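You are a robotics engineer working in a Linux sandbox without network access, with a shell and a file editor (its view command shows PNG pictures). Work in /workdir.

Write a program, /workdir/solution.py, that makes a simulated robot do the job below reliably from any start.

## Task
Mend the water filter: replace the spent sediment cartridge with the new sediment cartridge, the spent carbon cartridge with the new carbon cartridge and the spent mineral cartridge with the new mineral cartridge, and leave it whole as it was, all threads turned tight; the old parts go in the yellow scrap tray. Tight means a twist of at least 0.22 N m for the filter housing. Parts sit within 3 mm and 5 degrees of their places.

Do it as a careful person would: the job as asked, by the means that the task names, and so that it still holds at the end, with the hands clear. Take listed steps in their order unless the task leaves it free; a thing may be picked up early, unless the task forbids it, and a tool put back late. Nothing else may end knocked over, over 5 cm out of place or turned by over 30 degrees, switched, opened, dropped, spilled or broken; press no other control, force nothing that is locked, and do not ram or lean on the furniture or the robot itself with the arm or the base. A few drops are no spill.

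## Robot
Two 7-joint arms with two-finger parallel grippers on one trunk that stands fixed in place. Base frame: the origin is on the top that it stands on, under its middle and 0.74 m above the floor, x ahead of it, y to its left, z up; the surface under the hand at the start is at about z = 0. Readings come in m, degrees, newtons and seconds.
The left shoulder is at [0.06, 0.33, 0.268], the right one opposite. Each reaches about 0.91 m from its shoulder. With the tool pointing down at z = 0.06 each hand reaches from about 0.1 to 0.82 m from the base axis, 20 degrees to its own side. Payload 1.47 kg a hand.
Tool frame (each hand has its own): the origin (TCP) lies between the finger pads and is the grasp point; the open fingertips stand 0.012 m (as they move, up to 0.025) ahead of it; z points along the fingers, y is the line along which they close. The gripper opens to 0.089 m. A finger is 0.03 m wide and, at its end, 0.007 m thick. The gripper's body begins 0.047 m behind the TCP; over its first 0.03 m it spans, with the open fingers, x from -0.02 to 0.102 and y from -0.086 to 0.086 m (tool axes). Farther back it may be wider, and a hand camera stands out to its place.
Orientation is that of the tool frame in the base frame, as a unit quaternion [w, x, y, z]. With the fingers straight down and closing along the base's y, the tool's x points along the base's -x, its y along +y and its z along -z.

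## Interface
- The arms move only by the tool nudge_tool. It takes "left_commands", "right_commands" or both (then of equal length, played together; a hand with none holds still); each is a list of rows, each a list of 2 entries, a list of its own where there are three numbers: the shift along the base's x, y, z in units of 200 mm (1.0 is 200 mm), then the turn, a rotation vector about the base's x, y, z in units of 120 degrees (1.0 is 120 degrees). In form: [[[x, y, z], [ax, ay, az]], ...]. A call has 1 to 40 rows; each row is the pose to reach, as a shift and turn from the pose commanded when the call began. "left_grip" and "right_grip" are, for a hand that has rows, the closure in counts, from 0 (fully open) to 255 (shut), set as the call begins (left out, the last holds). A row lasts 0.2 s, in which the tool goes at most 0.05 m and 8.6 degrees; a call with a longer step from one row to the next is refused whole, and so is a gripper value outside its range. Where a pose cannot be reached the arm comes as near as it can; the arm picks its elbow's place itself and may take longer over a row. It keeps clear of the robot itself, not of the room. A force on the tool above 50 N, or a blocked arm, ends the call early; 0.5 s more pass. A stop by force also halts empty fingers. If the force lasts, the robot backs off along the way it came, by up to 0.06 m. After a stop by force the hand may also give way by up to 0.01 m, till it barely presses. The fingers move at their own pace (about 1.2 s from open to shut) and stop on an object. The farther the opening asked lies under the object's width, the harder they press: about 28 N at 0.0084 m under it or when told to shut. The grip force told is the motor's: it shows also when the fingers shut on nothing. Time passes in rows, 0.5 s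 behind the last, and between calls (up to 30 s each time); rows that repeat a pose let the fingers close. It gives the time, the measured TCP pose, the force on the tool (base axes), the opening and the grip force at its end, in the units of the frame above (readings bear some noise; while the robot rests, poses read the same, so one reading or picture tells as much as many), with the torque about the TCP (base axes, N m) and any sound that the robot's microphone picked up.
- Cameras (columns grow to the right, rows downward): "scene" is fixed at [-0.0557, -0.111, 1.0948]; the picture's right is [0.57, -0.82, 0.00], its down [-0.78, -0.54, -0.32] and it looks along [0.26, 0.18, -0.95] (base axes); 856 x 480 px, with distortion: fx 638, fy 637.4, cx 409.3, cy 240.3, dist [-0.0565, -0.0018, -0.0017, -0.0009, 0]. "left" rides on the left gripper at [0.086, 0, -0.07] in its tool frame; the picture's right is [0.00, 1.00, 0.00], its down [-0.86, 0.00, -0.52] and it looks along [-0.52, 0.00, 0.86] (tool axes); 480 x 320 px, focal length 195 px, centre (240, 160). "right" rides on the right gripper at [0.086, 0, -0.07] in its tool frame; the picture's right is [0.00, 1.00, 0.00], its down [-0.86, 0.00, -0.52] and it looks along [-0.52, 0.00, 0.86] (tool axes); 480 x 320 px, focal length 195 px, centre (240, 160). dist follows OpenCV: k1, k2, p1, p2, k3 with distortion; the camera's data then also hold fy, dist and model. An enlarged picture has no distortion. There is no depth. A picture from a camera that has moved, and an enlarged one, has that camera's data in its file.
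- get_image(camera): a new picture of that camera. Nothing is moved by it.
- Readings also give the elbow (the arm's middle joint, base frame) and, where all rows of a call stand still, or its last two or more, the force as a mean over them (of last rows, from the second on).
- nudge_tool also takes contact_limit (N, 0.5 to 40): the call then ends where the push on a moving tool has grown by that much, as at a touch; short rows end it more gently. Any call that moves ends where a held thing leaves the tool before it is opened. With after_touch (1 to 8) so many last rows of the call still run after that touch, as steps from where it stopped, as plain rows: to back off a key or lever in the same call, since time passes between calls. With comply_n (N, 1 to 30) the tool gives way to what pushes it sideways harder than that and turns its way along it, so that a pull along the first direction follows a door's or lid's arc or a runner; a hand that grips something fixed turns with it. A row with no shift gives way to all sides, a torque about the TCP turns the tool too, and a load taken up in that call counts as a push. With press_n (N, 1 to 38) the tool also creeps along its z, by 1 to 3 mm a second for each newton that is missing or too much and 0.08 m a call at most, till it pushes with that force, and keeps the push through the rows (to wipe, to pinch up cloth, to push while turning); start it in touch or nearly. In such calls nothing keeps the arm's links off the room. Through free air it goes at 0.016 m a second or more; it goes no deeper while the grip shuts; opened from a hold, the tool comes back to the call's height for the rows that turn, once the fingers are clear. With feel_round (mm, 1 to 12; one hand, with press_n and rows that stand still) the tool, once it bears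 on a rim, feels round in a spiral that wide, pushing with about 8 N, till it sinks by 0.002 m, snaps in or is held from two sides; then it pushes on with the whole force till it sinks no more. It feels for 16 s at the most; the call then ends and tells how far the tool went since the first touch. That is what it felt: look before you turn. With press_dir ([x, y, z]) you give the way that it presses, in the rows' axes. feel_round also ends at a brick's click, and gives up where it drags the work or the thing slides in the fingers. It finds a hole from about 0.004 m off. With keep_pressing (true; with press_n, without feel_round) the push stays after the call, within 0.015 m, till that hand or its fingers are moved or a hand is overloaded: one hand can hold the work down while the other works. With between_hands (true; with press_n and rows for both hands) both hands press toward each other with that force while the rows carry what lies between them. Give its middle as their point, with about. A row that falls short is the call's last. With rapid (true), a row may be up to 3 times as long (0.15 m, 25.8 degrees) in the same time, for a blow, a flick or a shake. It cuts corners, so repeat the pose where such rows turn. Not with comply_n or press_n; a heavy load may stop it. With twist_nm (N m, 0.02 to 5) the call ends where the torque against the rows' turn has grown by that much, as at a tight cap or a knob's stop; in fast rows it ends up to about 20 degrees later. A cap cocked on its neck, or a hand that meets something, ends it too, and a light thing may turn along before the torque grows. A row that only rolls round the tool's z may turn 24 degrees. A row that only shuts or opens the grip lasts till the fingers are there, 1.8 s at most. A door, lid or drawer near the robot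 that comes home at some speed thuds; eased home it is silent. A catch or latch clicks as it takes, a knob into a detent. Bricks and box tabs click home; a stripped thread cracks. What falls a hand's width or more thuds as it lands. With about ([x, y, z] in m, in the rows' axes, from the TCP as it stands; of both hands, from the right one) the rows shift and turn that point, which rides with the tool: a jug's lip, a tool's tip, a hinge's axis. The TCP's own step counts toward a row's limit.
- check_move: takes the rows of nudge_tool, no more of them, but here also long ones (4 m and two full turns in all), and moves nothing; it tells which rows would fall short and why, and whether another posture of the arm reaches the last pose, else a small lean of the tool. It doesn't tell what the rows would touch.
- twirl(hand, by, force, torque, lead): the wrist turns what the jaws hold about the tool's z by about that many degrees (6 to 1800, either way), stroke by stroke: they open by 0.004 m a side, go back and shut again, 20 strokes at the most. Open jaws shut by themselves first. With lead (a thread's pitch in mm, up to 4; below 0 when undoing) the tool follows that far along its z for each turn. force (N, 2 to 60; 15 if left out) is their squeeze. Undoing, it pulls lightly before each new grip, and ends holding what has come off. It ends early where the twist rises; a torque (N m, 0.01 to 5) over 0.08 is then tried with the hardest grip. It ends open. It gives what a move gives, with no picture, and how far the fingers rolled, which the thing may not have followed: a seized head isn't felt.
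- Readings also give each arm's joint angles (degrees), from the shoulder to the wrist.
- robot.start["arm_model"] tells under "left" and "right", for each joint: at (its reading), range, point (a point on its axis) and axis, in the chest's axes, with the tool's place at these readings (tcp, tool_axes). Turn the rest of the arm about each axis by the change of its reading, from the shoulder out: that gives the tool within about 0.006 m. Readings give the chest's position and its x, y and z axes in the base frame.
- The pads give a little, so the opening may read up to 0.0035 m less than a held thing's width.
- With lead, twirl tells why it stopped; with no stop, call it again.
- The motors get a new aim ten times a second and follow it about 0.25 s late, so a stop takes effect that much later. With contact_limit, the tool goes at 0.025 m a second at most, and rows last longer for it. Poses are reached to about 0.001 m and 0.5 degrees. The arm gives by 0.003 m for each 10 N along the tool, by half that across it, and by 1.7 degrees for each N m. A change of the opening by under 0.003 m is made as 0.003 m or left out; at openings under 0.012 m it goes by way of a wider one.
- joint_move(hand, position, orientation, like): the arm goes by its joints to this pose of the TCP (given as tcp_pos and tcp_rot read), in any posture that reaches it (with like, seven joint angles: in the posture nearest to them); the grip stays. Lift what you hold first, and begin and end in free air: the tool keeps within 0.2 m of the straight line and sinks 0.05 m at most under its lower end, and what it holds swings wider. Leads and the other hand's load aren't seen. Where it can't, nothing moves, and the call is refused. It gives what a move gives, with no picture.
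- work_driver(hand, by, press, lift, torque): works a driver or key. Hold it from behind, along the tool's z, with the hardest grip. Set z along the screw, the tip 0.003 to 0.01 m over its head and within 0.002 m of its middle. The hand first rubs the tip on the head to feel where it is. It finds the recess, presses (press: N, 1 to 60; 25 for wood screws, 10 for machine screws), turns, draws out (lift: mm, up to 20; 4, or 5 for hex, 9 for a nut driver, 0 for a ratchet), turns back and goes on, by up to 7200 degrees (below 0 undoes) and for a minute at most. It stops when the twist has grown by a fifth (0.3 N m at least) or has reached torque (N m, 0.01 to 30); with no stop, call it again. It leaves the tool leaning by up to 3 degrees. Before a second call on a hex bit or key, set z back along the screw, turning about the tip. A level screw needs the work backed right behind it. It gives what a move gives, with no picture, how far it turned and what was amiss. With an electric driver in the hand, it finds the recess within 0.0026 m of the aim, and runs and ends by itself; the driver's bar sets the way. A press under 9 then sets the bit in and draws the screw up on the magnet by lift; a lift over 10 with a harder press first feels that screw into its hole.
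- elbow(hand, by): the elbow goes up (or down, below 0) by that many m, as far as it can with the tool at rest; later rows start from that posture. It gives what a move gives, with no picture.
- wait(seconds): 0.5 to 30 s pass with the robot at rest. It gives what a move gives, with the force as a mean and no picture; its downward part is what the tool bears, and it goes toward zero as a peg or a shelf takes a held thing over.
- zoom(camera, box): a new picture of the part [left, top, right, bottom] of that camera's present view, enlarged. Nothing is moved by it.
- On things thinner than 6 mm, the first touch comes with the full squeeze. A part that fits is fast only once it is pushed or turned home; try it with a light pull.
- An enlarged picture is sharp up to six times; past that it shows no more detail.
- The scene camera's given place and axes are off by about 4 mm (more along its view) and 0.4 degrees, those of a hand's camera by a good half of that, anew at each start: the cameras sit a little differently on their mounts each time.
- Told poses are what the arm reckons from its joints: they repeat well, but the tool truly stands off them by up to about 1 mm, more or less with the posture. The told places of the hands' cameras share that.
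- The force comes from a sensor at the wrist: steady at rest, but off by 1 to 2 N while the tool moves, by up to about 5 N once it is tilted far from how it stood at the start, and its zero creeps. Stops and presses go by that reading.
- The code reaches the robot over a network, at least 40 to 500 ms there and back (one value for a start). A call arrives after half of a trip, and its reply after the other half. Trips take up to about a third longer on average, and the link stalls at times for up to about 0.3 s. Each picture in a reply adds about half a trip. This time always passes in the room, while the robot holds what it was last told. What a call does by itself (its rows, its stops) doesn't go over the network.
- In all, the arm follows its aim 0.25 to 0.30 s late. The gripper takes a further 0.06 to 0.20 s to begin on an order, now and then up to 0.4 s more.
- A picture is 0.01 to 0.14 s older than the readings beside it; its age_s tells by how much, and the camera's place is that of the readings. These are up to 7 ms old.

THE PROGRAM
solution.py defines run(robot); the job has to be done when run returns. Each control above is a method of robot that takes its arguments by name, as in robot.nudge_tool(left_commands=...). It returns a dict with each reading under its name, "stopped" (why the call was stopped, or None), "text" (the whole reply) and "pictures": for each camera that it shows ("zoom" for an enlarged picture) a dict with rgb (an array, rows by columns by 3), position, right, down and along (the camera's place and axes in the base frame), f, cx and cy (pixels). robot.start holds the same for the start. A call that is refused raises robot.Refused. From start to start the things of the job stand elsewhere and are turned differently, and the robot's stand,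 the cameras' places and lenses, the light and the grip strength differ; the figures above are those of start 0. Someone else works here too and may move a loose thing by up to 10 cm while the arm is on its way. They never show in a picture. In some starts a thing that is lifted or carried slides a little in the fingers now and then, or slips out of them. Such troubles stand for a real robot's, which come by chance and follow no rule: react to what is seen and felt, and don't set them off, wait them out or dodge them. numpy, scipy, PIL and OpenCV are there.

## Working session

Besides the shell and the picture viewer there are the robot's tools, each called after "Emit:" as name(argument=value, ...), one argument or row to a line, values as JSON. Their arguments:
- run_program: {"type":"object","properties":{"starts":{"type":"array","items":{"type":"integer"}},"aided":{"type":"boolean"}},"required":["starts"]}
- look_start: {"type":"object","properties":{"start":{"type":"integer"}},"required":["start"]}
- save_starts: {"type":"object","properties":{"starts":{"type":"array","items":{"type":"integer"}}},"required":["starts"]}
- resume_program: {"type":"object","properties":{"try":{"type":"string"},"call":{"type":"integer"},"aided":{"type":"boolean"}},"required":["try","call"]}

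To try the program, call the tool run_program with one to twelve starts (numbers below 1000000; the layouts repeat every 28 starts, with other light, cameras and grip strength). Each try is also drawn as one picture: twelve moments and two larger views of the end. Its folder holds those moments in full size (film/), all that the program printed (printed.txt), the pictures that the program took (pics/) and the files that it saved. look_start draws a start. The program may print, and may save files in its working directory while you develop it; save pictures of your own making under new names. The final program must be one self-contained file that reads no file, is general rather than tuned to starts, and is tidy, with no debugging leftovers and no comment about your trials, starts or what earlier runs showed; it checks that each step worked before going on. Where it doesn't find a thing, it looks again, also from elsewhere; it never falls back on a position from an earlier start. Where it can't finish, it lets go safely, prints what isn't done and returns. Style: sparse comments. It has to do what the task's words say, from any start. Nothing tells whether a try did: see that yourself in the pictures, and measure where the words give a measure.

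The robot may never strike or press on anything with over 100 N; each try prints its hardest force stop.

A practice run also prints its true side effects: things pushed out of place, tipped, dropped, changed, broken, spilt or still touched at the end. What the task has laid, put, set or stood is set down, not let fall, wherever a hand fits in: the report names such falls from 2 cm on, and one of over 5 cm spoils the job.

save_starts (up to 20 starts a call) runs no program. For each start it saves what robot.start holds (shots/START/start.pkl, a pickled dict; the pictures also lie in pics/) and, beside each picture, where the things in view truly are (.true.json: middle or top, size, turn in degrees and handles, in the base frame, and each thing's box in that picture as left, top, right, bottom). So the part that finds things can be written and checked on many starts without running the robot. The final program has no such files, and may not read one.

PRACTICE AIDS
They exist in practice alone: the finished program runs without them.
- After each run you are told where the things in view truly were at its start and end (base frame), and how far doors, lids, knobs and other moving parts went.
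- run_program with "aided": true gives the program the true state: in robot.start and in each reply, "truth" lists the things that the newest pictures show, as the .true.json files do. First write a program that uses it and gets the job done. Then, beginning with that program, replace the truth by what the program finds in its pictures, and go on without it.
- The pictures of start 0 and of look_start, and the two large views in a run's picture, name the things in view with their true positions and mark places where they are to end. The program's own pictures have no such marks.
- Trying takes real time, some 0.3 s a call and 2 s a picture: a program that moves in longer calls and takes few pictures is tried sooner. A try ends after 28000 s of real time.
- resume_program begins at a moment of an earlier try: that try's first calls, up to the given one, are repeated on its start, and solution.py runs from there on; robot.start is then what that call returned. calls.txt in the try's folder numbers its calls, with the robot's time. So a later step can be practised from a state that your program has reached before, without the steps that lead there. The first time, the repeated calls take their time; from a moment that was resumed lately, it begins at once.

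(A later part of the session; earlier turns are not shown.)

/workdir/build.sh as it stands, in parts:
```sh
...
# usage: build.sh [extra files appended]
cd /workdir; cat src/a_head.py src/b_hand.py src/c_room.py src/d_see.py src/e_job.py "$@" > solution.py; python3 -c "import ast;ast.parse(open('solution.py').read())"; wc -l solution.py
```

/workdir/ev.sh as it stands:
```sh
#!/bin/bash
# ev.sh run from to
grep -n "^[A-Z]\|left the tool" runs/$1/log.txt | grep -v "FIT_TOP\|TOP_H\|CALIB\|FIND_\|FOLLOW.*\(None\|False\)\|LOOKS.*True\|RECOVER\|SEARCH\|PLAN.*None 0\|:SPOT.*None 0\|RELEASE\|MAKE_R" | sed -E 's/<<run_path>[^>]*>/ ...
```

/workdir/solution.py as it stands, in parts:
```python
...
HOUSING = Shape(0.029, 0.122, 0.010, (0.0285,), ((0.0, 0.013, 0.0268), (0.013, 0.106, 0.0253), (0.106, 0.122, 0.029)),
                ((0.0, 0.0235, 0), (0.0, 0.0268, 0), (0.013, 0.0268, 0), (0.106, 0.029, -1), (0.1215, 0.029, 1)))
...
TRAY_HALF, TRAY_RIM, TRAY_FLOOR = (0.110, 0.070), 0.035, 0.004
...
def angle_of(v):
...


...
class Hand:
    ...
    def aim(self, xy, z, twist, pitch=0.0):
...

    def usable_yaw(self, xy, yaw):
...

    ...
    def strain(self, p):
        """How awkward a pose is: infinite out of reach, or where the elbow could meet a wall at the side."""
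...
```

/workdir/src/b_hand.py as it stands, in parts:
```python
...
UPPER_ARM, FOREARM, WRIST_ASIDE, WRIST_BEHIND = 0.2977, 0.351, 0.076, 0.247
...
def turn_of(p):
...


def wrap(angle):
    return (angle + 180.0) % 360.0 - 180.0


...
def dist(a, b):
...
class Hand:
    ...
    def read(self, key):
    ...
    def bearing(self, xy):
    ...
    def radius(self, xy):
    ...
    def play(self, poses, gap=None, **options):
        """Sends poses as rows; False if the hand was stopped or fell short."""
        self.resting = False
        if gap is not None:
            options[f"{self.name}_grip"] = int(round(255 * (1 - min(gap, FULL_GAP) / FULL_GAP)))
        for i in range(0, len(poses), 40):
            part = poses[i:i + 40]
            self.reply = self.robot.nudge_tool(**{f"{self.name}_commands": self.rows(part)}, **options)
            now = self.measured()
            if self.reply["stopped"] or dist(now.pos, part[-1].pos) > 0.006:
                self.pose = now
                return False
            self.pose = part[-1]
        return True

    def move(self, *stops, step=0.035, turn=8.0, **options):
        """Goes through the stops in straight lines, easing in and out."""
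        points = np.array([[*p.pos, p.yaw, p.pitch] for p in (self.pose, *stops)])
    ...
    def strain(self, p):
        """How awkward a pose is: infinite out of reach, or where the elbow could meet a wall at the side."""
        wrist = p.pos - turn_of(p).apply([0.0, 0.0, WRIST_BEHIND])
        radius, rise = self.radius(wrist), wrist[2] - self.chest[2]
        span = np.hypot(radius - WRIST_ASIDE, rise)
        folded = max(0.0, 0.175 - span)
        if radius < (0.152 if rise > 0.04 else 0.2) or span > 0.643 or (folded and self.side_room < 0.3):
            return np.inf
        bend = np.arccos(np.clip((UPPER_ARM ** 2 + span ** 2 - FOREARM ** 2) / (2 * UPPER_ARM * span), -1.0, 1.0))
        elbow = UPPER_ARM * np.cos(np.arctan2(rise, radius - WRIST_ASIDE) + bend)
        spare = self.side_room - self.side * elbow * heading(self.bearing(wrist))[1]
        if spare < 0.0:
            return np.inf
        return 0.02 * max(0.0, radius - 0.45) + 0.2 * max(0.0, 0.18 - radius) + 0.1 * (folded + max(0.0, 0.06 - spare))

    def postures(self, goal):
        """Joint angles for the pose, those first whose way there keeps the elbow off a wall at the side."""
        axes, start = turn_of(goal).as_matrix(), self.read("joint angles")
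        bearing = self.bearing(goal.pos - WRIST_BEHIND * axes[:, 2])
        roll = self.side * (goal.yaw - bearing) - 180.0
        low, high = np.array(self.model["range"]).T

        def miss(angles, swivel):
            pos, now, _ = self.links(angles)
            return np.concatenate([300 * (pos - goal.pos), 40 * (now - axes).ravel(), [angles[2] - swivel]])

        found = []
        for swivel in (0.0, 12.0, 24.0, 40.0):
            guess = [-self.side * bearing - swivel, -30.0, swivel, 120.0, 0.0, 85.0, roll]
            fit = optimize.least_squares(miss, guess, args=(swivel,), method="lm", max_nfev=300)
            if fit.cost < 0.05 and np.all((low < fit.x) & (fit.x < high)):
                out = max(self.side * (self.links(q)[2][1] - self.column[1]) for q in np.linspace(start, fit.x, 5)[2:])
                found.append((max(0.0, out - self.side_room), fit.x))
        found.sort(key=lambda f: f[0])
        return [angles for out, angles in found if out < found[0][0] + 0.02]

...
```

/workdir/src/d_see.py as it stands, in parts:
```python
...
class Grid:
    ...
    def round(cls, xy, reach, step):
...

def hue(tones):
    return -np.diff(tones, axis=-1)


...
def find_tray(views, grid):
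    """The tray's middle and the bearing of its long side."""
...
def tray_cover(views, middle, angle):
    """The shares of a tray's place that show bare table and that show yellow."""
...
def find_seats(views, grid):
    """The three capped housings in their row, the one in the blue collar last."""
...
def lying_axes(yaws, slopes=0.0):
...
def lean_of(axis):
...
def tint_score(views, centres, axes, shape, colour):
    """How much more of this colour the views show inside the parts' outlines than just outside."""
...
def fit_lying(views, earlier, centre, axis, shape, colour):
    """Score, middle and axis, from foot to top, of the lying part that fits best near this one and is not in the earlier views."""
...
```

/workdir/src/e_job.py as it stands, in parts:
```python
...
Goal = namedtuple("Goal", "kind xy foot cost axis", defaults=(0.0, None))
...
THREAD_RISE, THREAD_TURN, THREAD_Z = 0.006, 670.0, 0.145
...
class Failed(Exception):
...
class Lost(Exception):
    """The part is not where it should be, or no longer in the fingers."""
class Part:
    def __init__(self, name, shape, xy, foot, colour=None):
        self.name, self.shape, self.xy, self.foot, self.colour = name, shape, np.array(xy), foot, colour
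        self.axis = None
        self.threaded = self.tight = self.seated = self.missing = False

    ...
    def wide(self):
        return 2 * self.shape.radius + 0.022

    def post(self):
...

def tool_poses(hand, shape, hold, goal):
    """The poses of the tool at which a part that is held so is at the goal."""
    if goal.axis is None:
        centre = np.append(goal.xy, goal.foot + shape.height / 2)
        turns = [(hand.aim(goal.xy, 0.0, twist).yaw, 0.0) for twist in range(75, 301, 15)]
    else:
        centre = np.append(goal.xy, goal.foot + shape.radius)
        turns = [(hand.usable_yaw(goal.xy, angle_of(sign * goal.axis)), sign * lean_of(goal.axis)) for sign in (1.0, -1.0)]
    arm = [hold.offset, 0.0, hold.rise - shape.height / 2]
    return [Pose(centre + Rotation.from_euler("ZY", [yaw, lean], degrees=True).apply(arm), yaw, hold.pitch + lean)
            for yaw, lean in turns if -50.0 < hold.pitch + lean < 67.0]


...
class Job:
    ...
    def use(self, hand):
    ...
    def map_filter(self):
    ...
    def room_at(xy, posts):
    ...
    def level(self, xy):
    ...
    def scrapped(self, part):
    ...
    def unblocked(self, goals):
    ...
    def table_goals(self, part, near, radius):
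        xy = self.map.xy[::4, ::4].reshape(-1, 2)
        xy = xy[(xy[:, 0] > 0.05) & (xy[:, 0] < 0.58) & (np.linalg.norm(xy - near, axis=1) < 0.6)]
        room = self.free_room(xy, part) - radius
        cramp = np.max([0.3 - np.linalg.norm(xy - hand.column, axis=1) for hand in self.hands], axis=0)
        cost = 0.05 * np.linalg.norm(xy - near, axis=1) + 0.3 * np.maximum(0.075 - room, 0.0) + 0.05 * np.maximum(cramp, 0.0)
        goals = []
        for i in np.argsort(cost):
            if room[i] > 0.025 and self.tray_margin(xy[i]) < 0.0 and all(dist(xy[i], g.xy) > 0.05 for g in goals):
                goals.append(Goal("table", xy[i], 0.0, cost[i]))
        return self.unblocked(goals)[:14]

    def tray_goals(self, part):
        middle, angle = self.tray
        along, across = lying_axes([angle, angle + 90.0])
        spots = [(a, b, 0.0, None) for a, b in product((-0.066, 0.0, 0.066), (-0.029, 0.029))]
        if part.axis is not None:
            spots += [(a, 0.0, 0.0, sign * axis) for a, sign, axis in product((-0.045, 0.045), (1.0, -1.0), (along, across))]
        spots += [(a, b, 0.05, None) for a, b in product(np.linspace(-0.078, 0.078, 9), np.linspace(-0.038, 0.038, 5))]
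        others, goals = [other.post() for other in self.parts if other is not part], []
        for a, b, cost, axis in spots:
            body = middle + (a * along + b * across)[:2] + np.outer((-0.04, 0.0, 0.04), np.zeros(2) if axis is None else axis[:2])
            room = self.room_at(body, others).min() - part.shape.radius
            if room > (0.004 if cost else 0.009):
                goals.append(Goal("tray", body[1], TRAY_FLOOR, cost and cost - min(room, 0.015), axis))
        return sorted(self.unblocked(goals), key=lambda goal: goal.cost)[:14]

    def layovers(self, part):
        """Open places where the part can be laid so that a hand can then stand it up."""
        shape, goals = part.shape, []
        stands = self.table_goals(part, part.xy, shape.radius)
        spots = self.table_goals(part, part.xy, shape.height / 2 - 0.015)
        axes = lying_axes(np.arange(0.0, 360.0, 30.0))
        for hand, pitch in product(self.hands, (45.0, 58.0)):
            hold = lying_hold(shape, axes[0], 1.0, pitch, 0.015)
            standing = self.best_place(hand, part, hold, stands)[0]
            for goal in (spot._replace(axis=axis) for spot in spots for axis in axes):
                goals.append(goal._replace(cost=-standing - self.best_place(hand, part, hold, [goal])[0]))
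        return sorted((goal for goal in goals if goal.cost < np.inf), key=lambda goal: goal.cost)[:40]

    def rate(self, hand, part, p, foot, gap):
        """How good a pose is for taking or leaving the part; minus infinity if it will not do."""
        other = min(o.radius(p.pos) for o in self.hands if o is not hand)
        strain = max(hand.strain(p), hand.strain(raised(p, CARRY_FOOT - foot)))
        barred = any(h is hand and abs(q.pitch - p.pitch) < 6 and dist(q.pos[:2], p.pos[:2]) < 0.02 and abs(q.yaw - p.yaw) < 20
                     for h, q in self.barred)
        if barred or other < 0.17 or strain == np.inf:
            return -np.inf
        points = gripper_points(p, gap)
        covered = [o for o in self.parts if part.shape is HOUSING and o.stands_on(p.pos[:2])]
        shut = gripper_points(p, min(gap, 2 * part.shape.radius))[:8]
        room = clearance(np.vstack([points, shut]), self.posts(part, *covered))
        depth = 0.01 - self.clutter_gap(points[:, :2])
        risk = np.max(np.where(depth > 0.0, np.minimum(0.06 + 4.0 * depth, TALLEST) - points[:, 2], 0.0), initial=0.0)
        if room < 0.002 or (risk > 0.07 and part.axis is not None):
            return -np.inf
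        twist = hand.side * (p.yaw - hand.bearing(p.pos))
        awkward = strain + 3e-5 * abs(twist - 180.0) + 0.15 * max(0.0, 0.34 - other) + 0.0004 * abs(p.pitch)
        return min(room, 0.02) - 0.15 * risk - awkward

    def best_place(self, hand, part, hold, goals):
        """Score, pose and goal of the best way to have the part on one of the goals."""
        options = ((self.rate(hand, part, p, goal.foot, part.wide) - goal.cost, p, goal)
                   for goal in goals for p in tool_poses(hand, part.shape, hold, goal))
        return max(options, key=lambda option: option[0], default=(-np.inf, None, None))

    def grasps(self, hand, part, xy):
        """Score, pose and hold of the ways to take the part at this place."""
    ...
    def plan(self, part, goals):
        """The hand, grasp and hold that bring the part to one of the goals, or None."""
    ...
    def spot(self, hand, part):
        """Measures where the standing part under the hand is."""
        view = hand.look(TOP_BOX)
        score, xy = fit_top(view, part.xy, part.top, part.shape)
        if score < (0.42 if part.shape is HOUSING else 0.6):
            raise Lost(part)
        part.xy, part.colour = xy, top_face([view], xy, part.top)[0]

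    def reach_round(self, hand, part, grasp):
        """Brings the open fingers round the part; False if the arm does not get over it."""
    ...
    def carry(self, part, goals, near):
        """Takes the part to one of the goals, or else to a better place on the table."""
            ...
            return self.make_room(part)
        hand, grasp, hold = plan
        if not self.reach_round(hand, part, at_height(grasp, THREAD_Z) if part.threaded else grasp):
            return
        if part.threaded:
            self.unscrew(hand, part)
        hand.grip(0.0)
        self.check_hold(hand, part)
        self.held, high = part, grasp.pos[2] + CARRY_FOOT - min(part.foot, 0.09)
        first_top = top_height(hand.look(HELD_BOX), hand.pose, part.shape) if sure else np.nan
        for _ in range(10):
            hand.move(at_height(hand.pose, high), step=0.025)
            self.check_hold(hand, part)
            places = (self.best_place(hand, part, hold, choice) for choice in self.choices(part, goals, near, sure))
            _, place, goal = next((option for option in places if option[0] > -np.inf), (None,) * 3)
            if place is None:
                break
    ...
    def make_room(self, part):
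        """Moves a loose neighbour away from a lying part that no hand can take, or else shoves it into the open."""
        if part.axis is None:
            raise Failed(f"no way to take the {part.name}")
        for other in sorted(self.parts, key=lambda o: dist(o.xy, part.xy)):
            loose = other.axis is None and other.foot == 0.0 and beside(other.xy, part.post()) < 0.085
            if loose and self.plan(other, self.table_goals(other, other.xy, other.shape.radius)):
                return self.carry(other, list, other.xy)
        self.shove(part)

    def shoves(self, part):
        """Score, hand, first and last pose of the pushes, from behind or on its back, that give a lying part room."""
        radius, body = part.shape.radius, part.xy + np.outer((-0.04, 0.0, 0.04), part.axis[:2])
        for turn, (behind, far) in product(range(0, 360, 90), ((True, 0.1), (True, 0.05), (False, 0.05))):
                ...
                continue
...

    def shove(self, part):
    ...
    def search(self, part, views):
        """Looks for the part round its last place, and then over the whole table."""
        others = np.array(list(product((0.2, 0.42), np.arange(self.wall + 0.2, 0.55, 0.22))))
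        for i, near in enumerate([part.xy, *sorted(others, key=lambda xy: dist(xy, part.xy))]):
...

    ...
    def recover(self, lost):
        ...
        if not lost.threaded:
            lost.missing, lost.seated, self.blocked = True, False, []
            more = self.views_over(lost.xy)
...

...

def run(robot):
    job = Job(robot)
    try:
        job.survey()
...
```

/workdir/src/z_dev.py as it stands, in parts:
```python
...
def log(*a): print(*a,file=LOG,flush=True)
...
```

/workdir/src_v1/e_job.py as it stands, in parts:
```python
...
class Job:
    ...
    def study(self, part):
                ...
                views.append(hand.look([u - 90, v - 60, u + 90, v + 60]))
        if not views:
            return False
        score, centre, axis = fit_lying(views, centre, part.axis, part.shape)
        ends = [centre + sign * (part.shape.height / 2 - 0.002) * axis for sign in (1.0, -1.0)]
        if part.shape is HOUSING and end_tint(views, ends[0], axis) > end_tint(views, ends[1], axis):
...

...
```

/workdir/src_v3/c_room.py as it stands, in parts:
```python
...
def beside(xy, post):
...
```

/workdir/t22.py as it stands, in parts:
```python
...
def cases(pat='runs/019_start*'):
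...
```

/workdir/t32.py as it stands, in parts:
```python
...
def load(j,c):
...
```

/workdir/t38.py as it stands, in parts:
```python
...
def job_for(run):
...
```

```bash
cd /workdir && for r in 136 170; do ./ev.sh 026_start$r 0 9999 190 | grep -v "MOVE_SEATS\|FEEL" | tail -7; done; python3 t39.py 2>&1 | tail -1; sed -n 1,30p t39.py | cut -c1-170
```

```text
214:TRUTH {'name': 'filter housing', 'centre': [0.14, -0.08, 0.061], 'size': [0.058, 0.058, 0.122], 'yaw': 160.0, 'tilt': 0, 'foot_top_z': [0.0, 0.122]}
223:PLAN (<spent sediment [ 0.319 -0.019] 0.030 None>) -> (right,([ 0.319 -0.019 0.114 ],-129.815,0),(0,0.084,0))
239:DROPPED spent sediment [ 0.273 -0.367 0.284]
260:CANDIDATES ((View,View,View,View),[ 0.27 -0.386],<spent sediment [ 0.27 -0.386] 0.030 None>) -> ((0.861,[ 0.161 -0.335 ],0.001,[-0.033 0.999 -0.012]),(0.857,[ 0.161 -0.335],0.001,[-0.042
269:STUDY (<spent sediment [ 0.27 -0.386] 0.030 None>,[ 0.161 -0.335 ],0.001,[-0.033 0.999 -0.012]) -> ([ 0.158 -0.334],0,[-0.034 0.999 0. ])
271:TRUTH {'name': 'spent sediment', 'centre': [0.16, -0.334, 0.02], 'size': [0.043, 0.041, 0.1], 'yaw': -177.0, 'tilt': 90, 'foot_top_z': [-0.009, 0.05]}
283:SHOVE (<spent sediment [ 0.158 -0.334] 0.000 [-0.03 1. 0. ]>) raised Failed('no way to take the spent sediment cartridge')
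332:TRUTH {'name': 'filter housing', 'centre': [0.189, -0.264, 0.029], 'size': [0.058, 0.058, 0.122], 'yaw': 67.0, 'tilt': 90, 'foot_top_z': [-0.009, 0.066]}
344:PLAN (<new mineral [ 0.194 -0.316] 0.000 None>) -> None
353:SHOVE (<carbon housing [ 0.188 -0.263] 0.000 [ 0.91 -0.42 0. ]>) raised Lost()
375:CANDIDATES ((View,View,View,View),[ 0.188 -0.263],<carbon housing [ 0.188 -0.263] 0.000 [ 0.91 -0.42 0. ]>) -> ((0.781,[ 0.192 -0.256],-0,[-0.922 0.381 -0.056]),(0.438,[ 0.293 -0.478],0.
384:STUDY (<carbon housing [ 0.188 -0.263] 0.000 [ 0.91 -0.42 0. ]>,[ 0.192 -0.256],-0,[-0.922 0.381 -0.056]) -> ([ 0.193 -0.256],0,[ 0.917 -0.397 0. ])
386:TRUTH {'name': 'filter housing', 'centre': [0.192, -0.258, 0.029], 'size': [0.058, 0.058, 0.122], 'yaw': 66.0, 'tilt': 90, 'foot_top_z': [-0.012, 0.069]}
399:SHOVE (<carbon housing [ 0.193 -0.256] 0.000 [ 0.92 -0.4 0. ]>) raised Failed('no way to take the carbon housing')
ValueError: max() iterable argument is empty
from t38 import *
ims=[];lab=[]
for spec in sys.argv[1:]:
    r,kk=spec.split(':')
    for run,k,c,S in cases('runs/'+r):
        if k!=int(kk): continue
        j=job_for(run); part=load(j,c); j.map_filter(); t=c['truth']
        g=Grid.round(t['centre'][:2],0.25,0.002); V=[mk2(S[i]) for i in c['shots']]
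        tot=0;w=1e-6
        for v in V:
            im,seen=v.sample(v.rgb,g.at(0.01)); tr=(seen*v.trust(g.at(0.01))**3)[...,None]; tot=tot+im*tr; w=w+tr
        im=(tot/w).astype(np.uint8); cl=j.clutter_gap(g.xy.reshape(-1,2)).reshape(g.xy.shape[:2])
        im[np.abs(cl)<0.002]=(255,0,0); im[np.abs(j.room_at(g.xy,j.posts(part)))<0.0012]=(0,0,255)
        ims.append(im[::-1,::-1].copy()); lab.append(spec)
sheet(ims,'pics/a.png',3,400,lab)
```

```bash
cd /workdir && grep -c "SPOT.*raised" runs/02[015]_*/log.txt | grep -v ":0"; cat > t53.py <<'E'
from t38 import *
import t1
src=open('src/e_job.py').read()
for var in sys.argv[2:]:
  exec(src.replace("other < 0.17",var).replace("        barred = any(","        wrist = p.pos - turn_of(p).apply([0.0, 0.0, 0.2]); wo = min(o.radius(wrist) for o in self.hands if o is not hand)\n        barred = any("),t1.__dict__); import t38; t38.Job=t1.Job; t38.Failed=t1.Failed
  print(var)
  for r in sys.argv[1].split(','):
    run,k,c,S=list(cases('runs/'+r))[-1]; t=c['truth']
    j=t38.job_for(run); part=load(j,c); j.map_filter()
    for p in j.parts: p.shape=t1.HOUSING if 'housing' in p.name else t1.CARTRIDGE
    part.xy=np.array(t['centre'][:2]); part.foot=j.level(part.xy); part.axis=lying_axes([t['yaw']+90])[0] if abs(t['tilt']-90)<20 else None; part.missing=False
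    G=sorted([(s,h.name,p) for h in j.hands for s,p,_ in j.grasps(h,part,part.xy)],key=lambda g:-g[0])
    O=sorted(j.shoves(part),key=lambda o:-o[0]) if part.axis is not None else []
    print(' ',r,part.name[:12],part.xy,'grasps',len(G),[(g[1],round(g[2].pitch),g[2].pos.round(2)) for g in G[:1]],'shoves',len(O),[(o[1].name,o[4][1].round(1),o[2].pitch) for o in O[:1]])
E
python3 t53.py 026_start136,026_start170,024_start100,024_start142,026_start151 "other < 0.17" "wo < 0.17" "wo < 0.14"
```

```text
runs/020_start111/log.txt:1
other < 0.17Traceback (most recent call last):
  File "/workdir/t53.py", line 9, in <module>
    j=t38.job_for(run); part=load(j,c); j.map_filter()
  File "/workdir/t38.py", line 12, in job_for
    j.survey(); return j
    ~~~~~~~~^^
  File "<string>", line 103, in survey
  File "<string>", line 419, in find_tray
  File "<string>", line 414, in cover_votes
    source = normalize_axis_tuple(source, a.ndim, 'source')
    axis = tuple(normalize_axis_index(ax, ndim, argname) for ax in axis)
    axis = tuple(normalize_axis_index(ax, ndim, argname) for ax in axis)
                 ~~~~~~~~~~~~~~~~~~~~^^^^^^^^^^^^^^^^^^^
numpy.exceptions.AxisError: source: axis -1 is out of bounds for array of dimension 0
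```

```bash
cd /workdir && cat > t53.py <<'E'
from t38 import *
import t1,textwrap
src=open('src/e_job.py').read(); src=textwrap.dedent(src[src.index('    def rate('):src.index('    def best_place(')])
J={}
for var in sys.argv[2:]:
  exec(src.replace("other < 0.17",var).replace("    barred = any(","    wrist = p.pos - turn_of(p).apply([0.0, 0.0, 0.2]); wo = min(o.radius(wrist) for o in self.hands if o is not hand)\n    barred = any("),t1.__dict__); Job.rate=t1.rate
  print(var)
  for r in sys.argv[1].split(','):
    run,k,c,S=list(cases('runs/'+r))[-1]; t=c['truth']
    j=J[r]=J.get(r) or job_for(run); part=load(j,c); j.map_filter()
    part.xy=np.array(t['centre'][:2]); part.foot=j.level(part.xy); part.axis=lying_axes([t['yaw']+90])[0] if abs(t['tilt']-90)<20 else None; part.missing=False
    G=sorted([(s,h.name,p) for h in j.hands for s,p,_ in j.grasps(h,part,part.xy)],key=lambda g:-g[0])
    O=sorted(j.shoves(part),key=lambda o:-o[0]) if part.axis is not None else []
    print(' ',r,part.name[:12],part.xy,'grasps',len(G),[(g[1],round(g[2].pitch),g[2].pos.round(2)) for g in G[:1]],'shoves',len(O),[(o[1].name,o[4][1].round(1),o[2].pitch) for o in O[:1]])
E
python3 t53.py 026_start136,026_start170,024_start100,024_start142,026_start151 "other < 0.17" "wo < 0.17" "wo < 0.14"
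```

```text
other < 0.17
  026_start136 spent sedime [ 0.16  -0.334] grasps 0 [] shoves 0 []
  026_start170 carbon housi [ 0.192 -0.258] grasps 0 [] shoves 0 []
  024_start100 mineral hous [ 0.138 -0.261] grasps 0 [] shoves 9 [('right', array([0.8, 0.7]), 40.0)]
  024_start142 spent minera [ 0.241 -0.397] grasps 0 [] shoves 0 []
  026_start151 spent sedime [ 0.275 -0.277] grasps 2 [('right', 0, array([ 0.28, -0.28,  0.11]))] shoves 0 []
wo < 0.17
  026_start136 spent sedime [ 0.16  -0.334] grasps 0 [] shoves 0 []
  026_start170 carbon housi [ 0.192 -0.258] grasps 2 [('left', -25, array([ 0.15, -0.24,  0.03]))] shoves 1 [('left', array([-0.9,  0.4]), 20.0)]
  024_start100 mineral hous [ 0.138 -0.261] grasps 0 [] shoves 29 [('right', array([-0.7,  0.8]), 40.0)]
  024_start142 spent minera [ 0.241 -0.397] grasps 0 [] shoves 0 []
  026_start151 spent sedime [ 0.275 -0.277] grasps 2 [('right', 0, array([ 0.28, -0.28,  0.11]))] shoves 0 []
wo < 0.14
  026_start136 spent sedime [ 0.16  -0.334] grasps 0 [] shoves 0 []
  026_start170 carbon housi [ 0.192 -0.258] grasps 2 [('left', -25, array([ 0.15, -0.24,  0.03]))] shoves 2 [('left', array([-0.9,  0.4]), 20.0)]
  024_start100 mineral hous [ 0.138 -0.261] grasps 0 [] shoves 30 [('right', array([-0.7,  0.8]), 40.0)]
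  024_start142 spent minera [ 0.241 -0.397] grasps 0 [] shoves 0 []
  026_start151 spent sedime [ 0.275 -0.277] grasps 2 [('right', 0, array([ 0.28, -0.28,  0.11]))] shoves 0 []
```

```bash
cd /workdir && python3 - <<'E'
def sub(path, old, new, n=1):
    s=open(path).read(); assert s.count(old)==n,(path,old[:50],s.count(old)); open(path,'w').write(s.replace(old,new))
J='src/e_job.py'; B='src/b_hand.py'
sub(B,'''def wrap(angle):''','''def wrist_of(p):
    return p.pos - turn_of(p).apply([0.0, 0.0, WRIST_BEHIND])


def wrap(angle):''')
sub(B,"        wrist = p.pos - turn_of(p).apply([0.0, 0.0, WRIST_BEHIND])\n        radius, rise","        wrist = wrist_of(p)\n        radius, rise")
sub(B,"self.bearing(goal.pos - WRIST_BEHIND * axes[:, 2])","self.bearing(wrist_of(goal))")
sub(J,'''        other = min(o.radius(p.pos) for o in self.hands if o is not hand)
''','''        other = self.right if hand is self.left else self.left
''')
sub(J,"if barred or other < 0.17 or strain == np.inf:","if barred or max(other.radius(p.pos), other.radius(wrist_of(p)) - 0.02) < 0.17 or strain == np.inf:")
sub(J,"0.15 * max(0.0, 0.34 - other) +","0.15 * max(0.0, 0.34 - other.radius(p.pos)) +")
sub(J,'''        self.axis = None
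        self.threaded''','''        self.axis, self.cramped = None, False
        self.threaded''')
sub(J,"return 2 * self.shape.radius + 0.022","return 2 * self.shape.radius + (0.01 if self.cramped else 0.022)")
sub(J,'''        """Moves a loose neighbour away from a lying part that no hand can take, or else shoves it into the open."""
        if part.axis is None:
            raise Failed(f"no way to take the {part.name}")
        for other in sorted(self.parts, key=lambda o: dist(o.xy, part.xy)):
            loose = other.axis is None and other.foot == 0.0 and beside(other.xy, part.post()) < 0.085
            if loose and self.plan(other, self.table_goals(other, other.xy, other.shape.radius)):
                return self.carry(other, list, other.xy)
        self.shove(part)
''','''        """Where no hand can take a part: opens the fingers less, moves a loose neighbour away, or shoves it into the open."""
        if part.axis is None and not part.cramped:
            part.cramped = True
            return
        for other in sorted(self.parts, key=lambda o: dist(o.xy, part.xy)):
            loose = other is not part and other.axis is None and other.foot == 0.0 and beside(other.xy, part.post()) < 0.085
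            if loose and self.plan(other, self.table_goals(other, other.xy, other.shape.radius)):
                return self.carry(other, list, other.xy)
        if part.axis is None or not self.shove(part):
            raise Failed(f"no way to take the {part.name}")
        raise Lost(part)
''')
sub(J,'''                raise Lost(part)
        raise Failed(f"no way to take the {part.name}")

    # ------------------------------------------------------------ threads''','''                return True
        return False

    # ------------------------------------------------------------ threads''')
sub(J,'''        self.held, high = part, grasp''','''        part.cramped = False
        self.held, high = part, grasp''')
sub(J,"lost.missing, lost.seated, self.blocked = True, False, []","lost.missing, lost.seated, lost.cramped, self.blocked = True, False, False, []")
E
./build.sh; grep -n "cramped\|\.wide" src/e_job.py
```

```text
1425 solution.py
28:        self.axis, self.cramped = None, False
39:        return 2 * self.shape.radius + (0.01 if self.cramped else 0.022)
274:        options = ((self.rate(hand, part, p, goal.foot, part.wide) - goal.cost, p, goal)
339:        hand.move(at_height(grasp, part.top + LOOK_DROP if part.axis is None else HOVER), gap=part.wide)
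367:        part.cramped = False
446:        hand.grip(part.wide)
458:        if part.axis is None and not part.cramped:
459:            part.cramped = True
559:        hand.grip(housing.wide)
682:        hand.play([hand.pose], gap=lost.wide)
687:            lost.missing, lost.seated, lost.cramped, self.blocked = True, False, False, []
```

```bash
cd /workdir && python3 -m pyflakes solution.py 2>&1 | head -3; awk 'length>120{print FILENAME":"FNR": "length}' src/[a-e]_*.py | wc -l; awk 'length>120{print FILENAME":"FNR":"$0}' src/[a-e]_*.py | sed 's/^src\///' ; python3 - <<'E'
import ast,re
s=open('/workdir/solution.py').read(); t=ast.parse(s)
names={n.name for n in ast.walk(t) if isinstance(n,(ast.FunctionDef,ast.ClassDef))}|{x.id for n in t.body if isinstance(n,ast.Assign) for y in n.targets for x in ast.walk(y) if isinstance(x,ast.Name)}
print('unused',[n for n in names if len(re.findall(r'\b'+n+r'\b',s))<2])
E
```

```text
python3.13: No module named pyflakes
25
d_see.py:250:    changes = np.array(list(product(np.arange(-39, 40, 3.0), np.arange(-0.01, 0.042, 0.002), np.arange(-0.02, 0.021, 0.002))))
d_see.py:311:    return score if shape is HOUSING or colour is None else 0.6 * score + 0.4 * tint_score(views, centres, axes, shape, colour)
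d_see.py:315:    """Score, middle and axis, from foot to top, of the lying part that fits best near this one and is not in the earlier views."""
d_see.py:316:    shifts = np.array(list(product(*[np.arange(-0.03, 0.031, 0.006)] * 2, (-0.012, 0.0, 0.012, 0.024), range(-45, 46, 15))))
d_see.py:354:    yaws, slopes, sags, spans = np.array(list(product(range(0, 360, 6), range(45, 80, 4), (12, 16, 20), (0.05, 0.056)))).T
e_job.py:56:        turns = [(hand.usable_yaw(goal.xy, angle_of(sign * goal.axis)), sign * lean_of(goal.axis)) for sign in (1.0, -1.0)]
e_job.py:103:            self.seats, self.tray = find_seats(self.views, fine) if calibrated else None, find_tray(self.views, self.map)
e_job.py:104:            unseen = ["the filter"] * (self.seats is None) + ["the tray"] * int(tray_cover(self.views, *self.tray)[1] < 0.5)
e_job.py:152:        """Walls may stand half a metre to the right of the filter and behind it; the forearm needs room beside the elbow."""
e_job.py:180:        return self.fixed + self.filter + rims + [part.post() for part in self.parts if part not in but and not part.missing]
e_job.py:217:        cost = 0.05 * np.linalg.norm(xy - near, axis=1) + 0.3 * np.maximum(0.075 - room, 0.0) + 0.05 * np.maximum(cramp, 0.0)
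e_job.py:229:            spots += [(a, 0.0, 0.0, sign * axis) for a, sign, axis in product((-0.045, 0.045), (1.0, -1.0), (along, across))]
e_job.py:233:            body = middle + (a * along + b * across)[:2] + np.outer((-0.04, 0.0, 0.04), np.zeros(2) if axis is None else axis[:2])
e_job.py:256:        barred = any(h is hand and abs(q.pitch - p.pitch) < 6 and dist(q.pos[:2], p.pos[:2]) < 0.02 and abs(q.yaw - p.yaw) < 20
e_job.py:269:        awkward = strain + 3e-5 * abs(twist - 180.0) + 0.15 * max(0.0, 0.34 - other.radius(p.pos)) + 0.0004 * abs(p.pitch)
e_job.py:457:        """Where no hand can take a part: opens the fingers less, moves a loose neighbour away, or shoves it into the open."""
e_job.py:462:            loose = other is not part and other.axis is None and other.foot == 0.0 and beside(other.xy, part.post()) < 0.085
e_job.py:478:            if min(room[1:]) < min(room[0], radius) - 0.005 or any(dist(tip, t) < 0.012 and way @ w > 0.9 for t, w in self.shoved):
e_job.py:481:            for hand, spin, pitch in product(self.hands, range(0, 360, 15 if behind else 180), (-25.0, 0.0, 20.0, 40.0, 55.0)):
e_job.py:483:                path = [p._replace(pos=tip - turn_of(p).apply([0.0, 0.0, 0.025]) + [*(s * way), 0.0]) for s in (0.0, far / 2, far)]
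e_job.py:528:        self.use(min(self.hands, key=lambda h: h.strain(h.aim(seat, THREAD_Z, 180.0)) + 0.02 * h.radius(seat) - 0.003 * (h is self.hand)))
e_job.py:596:        score, centre, axis = fit_lying(views, self.views, centre, axis, shape, part.colour) if views else (0.0, centre, axis)
e_job.py:652:        """Lines the seats up with the caps, given by stage, if that moves one by more than least; what stands on them goes along."""
e_job.py:666:        caps = sorted((xy for score, xy, _ in found if score > 0.6), key=lambda xy: xy @ (self.seats[2] - self.seats[0]))
e_job.py:738:        return ([f"the {part.name} is not in the tray" for part in self.spent if part.missing or not self.scrapped(part)]
unused []
```

```bash
cd /workdir && python3 - <<'E'
def sub(path, old, new, n=1):
    s=open(path).read(); assert s.count(old)==n,(path,old[:60],s.count(old)); open(path,'w').write(s.replace(old,new))
J='src/e_job.py'; D='src/d_see.py'
sub(D,'''def hue(tones):''','''def combinations(*values):
    return np.array(list(product(*values)), float)


def hue(tones):''')
sub(D,"np.array(list(product(np.arange(-39, 40, 3.0), np.arange(-0.01, 0.042, 0.002), np.arange(-0.02, 0.021, 0.002))))","combinations(range(-39, 40, 3), np.arange(-0.01, 0.042, 0.002), np.arange(-0.02, 0.021, 0.002))")
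sub(D,'''    return score if shape is HOUSING or colour is None else 0.6 * score + 0.4 * tint_score(views, centres, axes, shape, colour)
''','''    if shape is HOUSING or colour is None:
        return score
    return 0.6 * score + 0.4 * tint_score(views, centres, axes, shape, colour)
''')
sub(D,'"""Score, middle and axis, from foot to top, of the lying part that fits best near this one and is not in the earlier views."""','"""Score, middle and axis of the lying part that fits best near this one and is not in the earlier views."""')
sub(D,"np.array(list(product(*[np.arange(-0.03, 0.031, 0.006)] * 2, (-0.012, 0.0, 0.012, 0.024), range(-45, 46, 15))))","combinations(*[np.arange(-0.03, 0.031, 0.006)] * 2, (-0.012, 0.0, 0.012, 0.024), range(-45, 46, 15))")
sub(D,"np.array(list(product(range(0, 360, 6), range(45, 80, 4), (12, 16, 20), (0.05, 0.056)))).T","combinations(range(0, 360, 6), range(45, 80, 4), (12, 16, 20), (0.05, 0.056)).T")
sub(J,"np.array(list(product((0.2, 0.42), np.arange(self.wall + 0.2, 0.55, 0.22))))","combinations((0.2, 0.42), np.arange(self.wall + 0.2, 0.55, 0.22))")
sub(J,"turns = [(hand.usable_yaw(goal.xy, angle_of(sign * goal.axis)), sign * lean_of(goal.axis)) for sign in (1.0, -1.0)]","turns = [(hand.usable_yaw(goal.xy, angle_of(sign * goal.axis)), sign * lean_of(goal.axis)) for sign in (1, -1)]")
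sub(J,'''            self.seats, self.tray = find_seats(self.views, fine) if calibrated else None, find_tray(self.views, self.map)
            unseen = ["the filter"] * (self.seats is None) + ["the tray"] * int(tray_cover(self.views, *self.tray)[1] < 0.5)
''','''            self.seats = find_seats(self.views, fine) if calibrated else None
            self.tray = find_tray(self.views, self.map)
            seen = {"the filter": self.seats is not None, "the tray": tray_cover(self.views, *self.tray)[1] > 0.5}
            unseen = [name for name in seen if not seen[name]]
''')
sub(J,'"""Walls may stand half a metre to the right of the filter and behind it; the forearm needs room beside the elbow."""','"""Keeps hands and elbows within half a metre to the right of the filter and behind it, for fear of walls."""')
sub(J,'''        return self.fixed + self.filter + rims + [part.post() for part in self.parts if part not in but and not part.missing]
''','''        parts = [part.post() for part in self.parts if part not in but and not part.missing]
        return self.fixed + self.filter + rims + parts
''')
sub(J,'''        cramp = np.max([0.3 - np.linalg.norm(xy - hand.column, axis=1) for hand in self.hands], axis=0)
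        cost = 0.05 * np.linalg.norm(xy - near, axis=1) + 0.3 * np.maximum(0.075 - room, 0.0) + 0.05 * np.maximum(cramp, 0.0)
''','''        cramp = np.max([0.3 - np.linalg.norm(xy - hand.column, axis=1) for hand in self.hands], axis=0, initial=0.0)
        cost = 0.05 * (np.linalg.norm(xy - near, axis=1) + cramp) + 0.3 * np.maximum(0.075 - room, 0.0)
''')
s=open(J).read(); a=s.index("    def tray_goals("); b=s.index("    def layovers(")
s=s[:a]+'''    def tray_goals(self, part):
        """Six roomy spots, then spots to lay the part in, then whatever gaps are left."""
        middle, angle = self.tray
        along, across = lying_axes([angle, angle + 90.0])
        spots = [(a, b, 0.0, None) for a, b in product((-0.066, 0.0, 0.066), (-0.029, 0.029))]
        if part.axis is not None:
            spots += [(a, 0.0, 0.0, axis) for a, axis in product((-0.045, 0.045), (along, across, -along, -across))]
        spots += [(a, b, 0.05, None) for a, b in product(np.linspace(-0.078, 0.078, 9), np.linspace(-0.038, 0.038, 5))]
        others, goals = [other.post() for other in self.parts if other is not part], []
        for a, b, cost, axis in spots:
            xy = middle + (a * along + b * across)[:2]
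            room = self.room_at(xy if axis is None else spine(xy, axis), others).min() - part.shape.radius
            if room > (0.004 if cost else 0.009):
                goals.append(Goal("tray", xy, TRAY_FLOOR, max(0.0, cost - min(room, 0.015)), axis))
        return sorted(self.unblocked(goals), key=lambda goal: goal.cost)[:14]

'''+s[b:]
open(J,'w').write(s)
sub(J,'''def tool_poses(''','''def spine(xy, axis):
    return xy + np.outer((-0.04, 0.0, 0.04), axis[:2])


def tool_poses(''')
sub(J,"part.xy + np.outer((-0.04, 0.0, 0.04), part.axis[:2])","spine(part.xy, part.axis)")
sub(J,'''        barred = any(h is hand and abs(q.pitch - p.pitch) < 6 and dist(q.pos[:2], p.pos[:2]) < 0.02 and abs(q.yaw - p.yaw) < 20
                     for h, q in self.barred)
''','''        barred = any(abs(q.pitch - p.pitch) < 6.0 and abs(q.yaw - p.yaw) < 20.0 and dist(q.pos[:2], p.pos[:2]) < 0.02
                     for h, q in self.barred if h is hand)
''')
sub(J,'''        awkward = strain + 3e-5 * abs(twist - 180.0) + 0.15 * max(0.0, 0.34 - other.radius(p.pos)) + 0.0004 * abs(p.pitch)
        return min(room, 0.02) - 0.15 * risk - awkward
''','''        awkward = 3e-5 * abs(twist - 180.0) + 0.15 * max(0.0, 0.34 - other.radius(p.pos)) + 0.0004 * abs(p.pitch)
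        return min(room, 0.02) - 0.15 * risk - strain - awkward
''')
sub(J,'"""Where no hand can take a part: opens the fingers less, moves a loose neighbour away, or shoves it into the open."""','"""Where no hand can take a part: opens the fingers less, moves a neighbour away, or shoves it into the open."""')
sub(J,'''            loose = other is not part and other.axis is None and other.foot == 0.0 and beside(other.xy, part.post()) < 0.085
            if loose and self.plan(other, self.table_goals(other, other.xy, other.shape.radius)):
''','''            loose = other is not part and other.axis is None and other.foot == 0.0
            near = beside(other.xy, part.post()) < 0.085
            if loose and near and self.plan(other, self.table_goals(other, other.xy, other.shape.radius)):
''')
sub(J,'''            if min(room[1:]) < min(room[0], radius) - 0.005 or any(dist(tip, t) < 0.012 and way @ w > 0.9 for t, w in self.shoved):
''','''            tried = any(dist(tip, t) < 0.012 and way @ w > 0.9 for t, w in self.shoved)
            if tried or min(room[1:]) < min(room[0], radius) - 0.005:
''')
sub(J,'''            for hand, spin, pitch in product(self.hands, range(0, 360, 15 if behind else 180), (-25.0, 0.0, 20.0, 40.0, 55.0)):
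''','''            for hand, spin, pitch in product(self.hands, range(0, 360, 15 if behind else 180), (-25, 0, 20, 40, 55)):
''')
sub(J,'''                path = [p._replace(pos=tip - turn_of(p).apply([0.0, 0.0, 0.025]) + [*(s * way), 0.0]) for s in (0.0, far / 2, far)]
''','''                start = tip - turn_of(p).apply([0.0, 0.0, 0.025])
                path = [p._replace(pos=start + [*(gone * way), 0.0]) for gone in (0.0, far / 2, far)]
''')
sub(J,'''        self.use(min(self.hands, key=lambda h: h.strain(h.aim(seat, THREAD_Z, 180.0)) + 0.02 * h.radius(seat) - 0.003 * (h is self.hand)))
''','''        def effort(hand):
            return hand.strain(hand.aim(seat, THREAD_Z, 180.0)) + 0.02 * hand.radius(seat) - 0.003 * (hand is self.hand)

        self.use(min(self.hands, key=effort))
''')
sub(J,'''        score, centre, axis = fit_lying(views, self.views, centre, axis, shape, part.colour) if views else (0.0, centre, axis)
''','''        if not views:
            return None
        score, centre, axis = fit_lying(views, self.views, centre, axis, shape, part.colour)
''')
sub(J,'"""Lines the seats up with the caps, given by stage, if that moves one by more than least; what stands on them goes along."""','"""Lines the seats, and what stands on them, up with the caps if that moves one by more than least."""')
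sub(J,'''        caps = sorted((xy for score, xy, _ in found if score > 0.6), key=lambda xy: xy @ (self.seats[2] - self.seats[0]))
''','''        row = self.seats[2] - self.seats[0]
        caps = sorted((xy for score, xy, _ in found if score > 0.6), key=lambda xy: xy @ row)
''')
s=open(J).read(); a=s.index("        return ([f\"the {part.name} is not in the tray\""); b=s.index("\n\ndef run(")
s=s[:a]+'''        return ([f"the {p.name} is not in the tray" for p in self.spent if p.missing or not self.scrapped(p)]
                + [f"the {p.name} is not in its place" for p in self.new if not p.seated]
                + [f"the {p.name} is not tightened on a new cartridge" for p in self.housings if not p.tight])
'''+s[b:]
open(J,'w').write(s)
E
sed -i 's/\bcombinations(/mixes(/' src/d_see.py src/e_job.py; ./build.sh; awk 'length>120{print FNR": "length}' solution.py; tail -32 solution.py
```

```text
1448 solution.py
            try:
                if not self.step(i):
                    return
            except Lost as lost:
                self.recover(*lost.args)
        raise Failed(f"the {STAGES[i]} stage keeps going wrong")

    def let_go(self):
        if self.held is not None:
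            self.hand.feel_down(at_height(self.hand.pose, 0.03), 4.0)
        for hand in self.hands:
            hand.grip(hand.gap + 0.02)
            hand.rest()

    def undone(self):
        if not self.parts:
            return ["no cartridge is replaced"]
        return ([f"the {p.name} is not in the tray" for p in self.spent if p.missing or not self.scrapped(p)]
                + [f"the {p.name} is not in its place" for p in self.new if not p.seated]
                + [f"the {p.name} is not tightened on a new cartridge" for p in self.housings if not p.tight])


def run(robot):
    job = Job(robot)
    try:
        job.survey()
        for i in range(len(STAGES)):
            job.mend(i)
    except (Failed, robot.Refused) as reason:
        print("Stopped:", reason)
    job.let_go()
    print("Not done: " + "; ".join(job.undone()) if job.undone() else "The filter is mended.")
```

```bash
cd /workdir && sed -i 's/    except (Failed, robot.Refused) as reason:/    except Exception as reason:/' src/e_job.py && cat > t54.py <<'E'
import re,glob,sys,numpy as np
o=[]
for r in sorted(glob.glob(sys.argv[1])):
    L=open(r+'/log.txt').read().split('\n')
    for i,l in enumerate(L):
        if l.startswith('SCREW') and 'raised' not in l:
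            T=[(float(re.search(r'Tz=(\S+)',x)[1]),x) for x in L[max(0,i-12):i] if 'Tz=' in x]
            k=max(j for j,(t,x) in enumerate(T) if "grip': 255" in x) if any("grip': 255" in x for t,x in T) else None
            if k is not None: o.append(T[k][0]-T[-1][0])
print(len(o),np.percentile(o,[0,5,25,50,75,100]).round(2))
E
python3 t54.py 'runs/02[56]_*'; ./build.sh src/z_dev.py
```

```text
56 [0.35 0.35 0.37 0.38 0.39 0.42]
1511 solution.py
```

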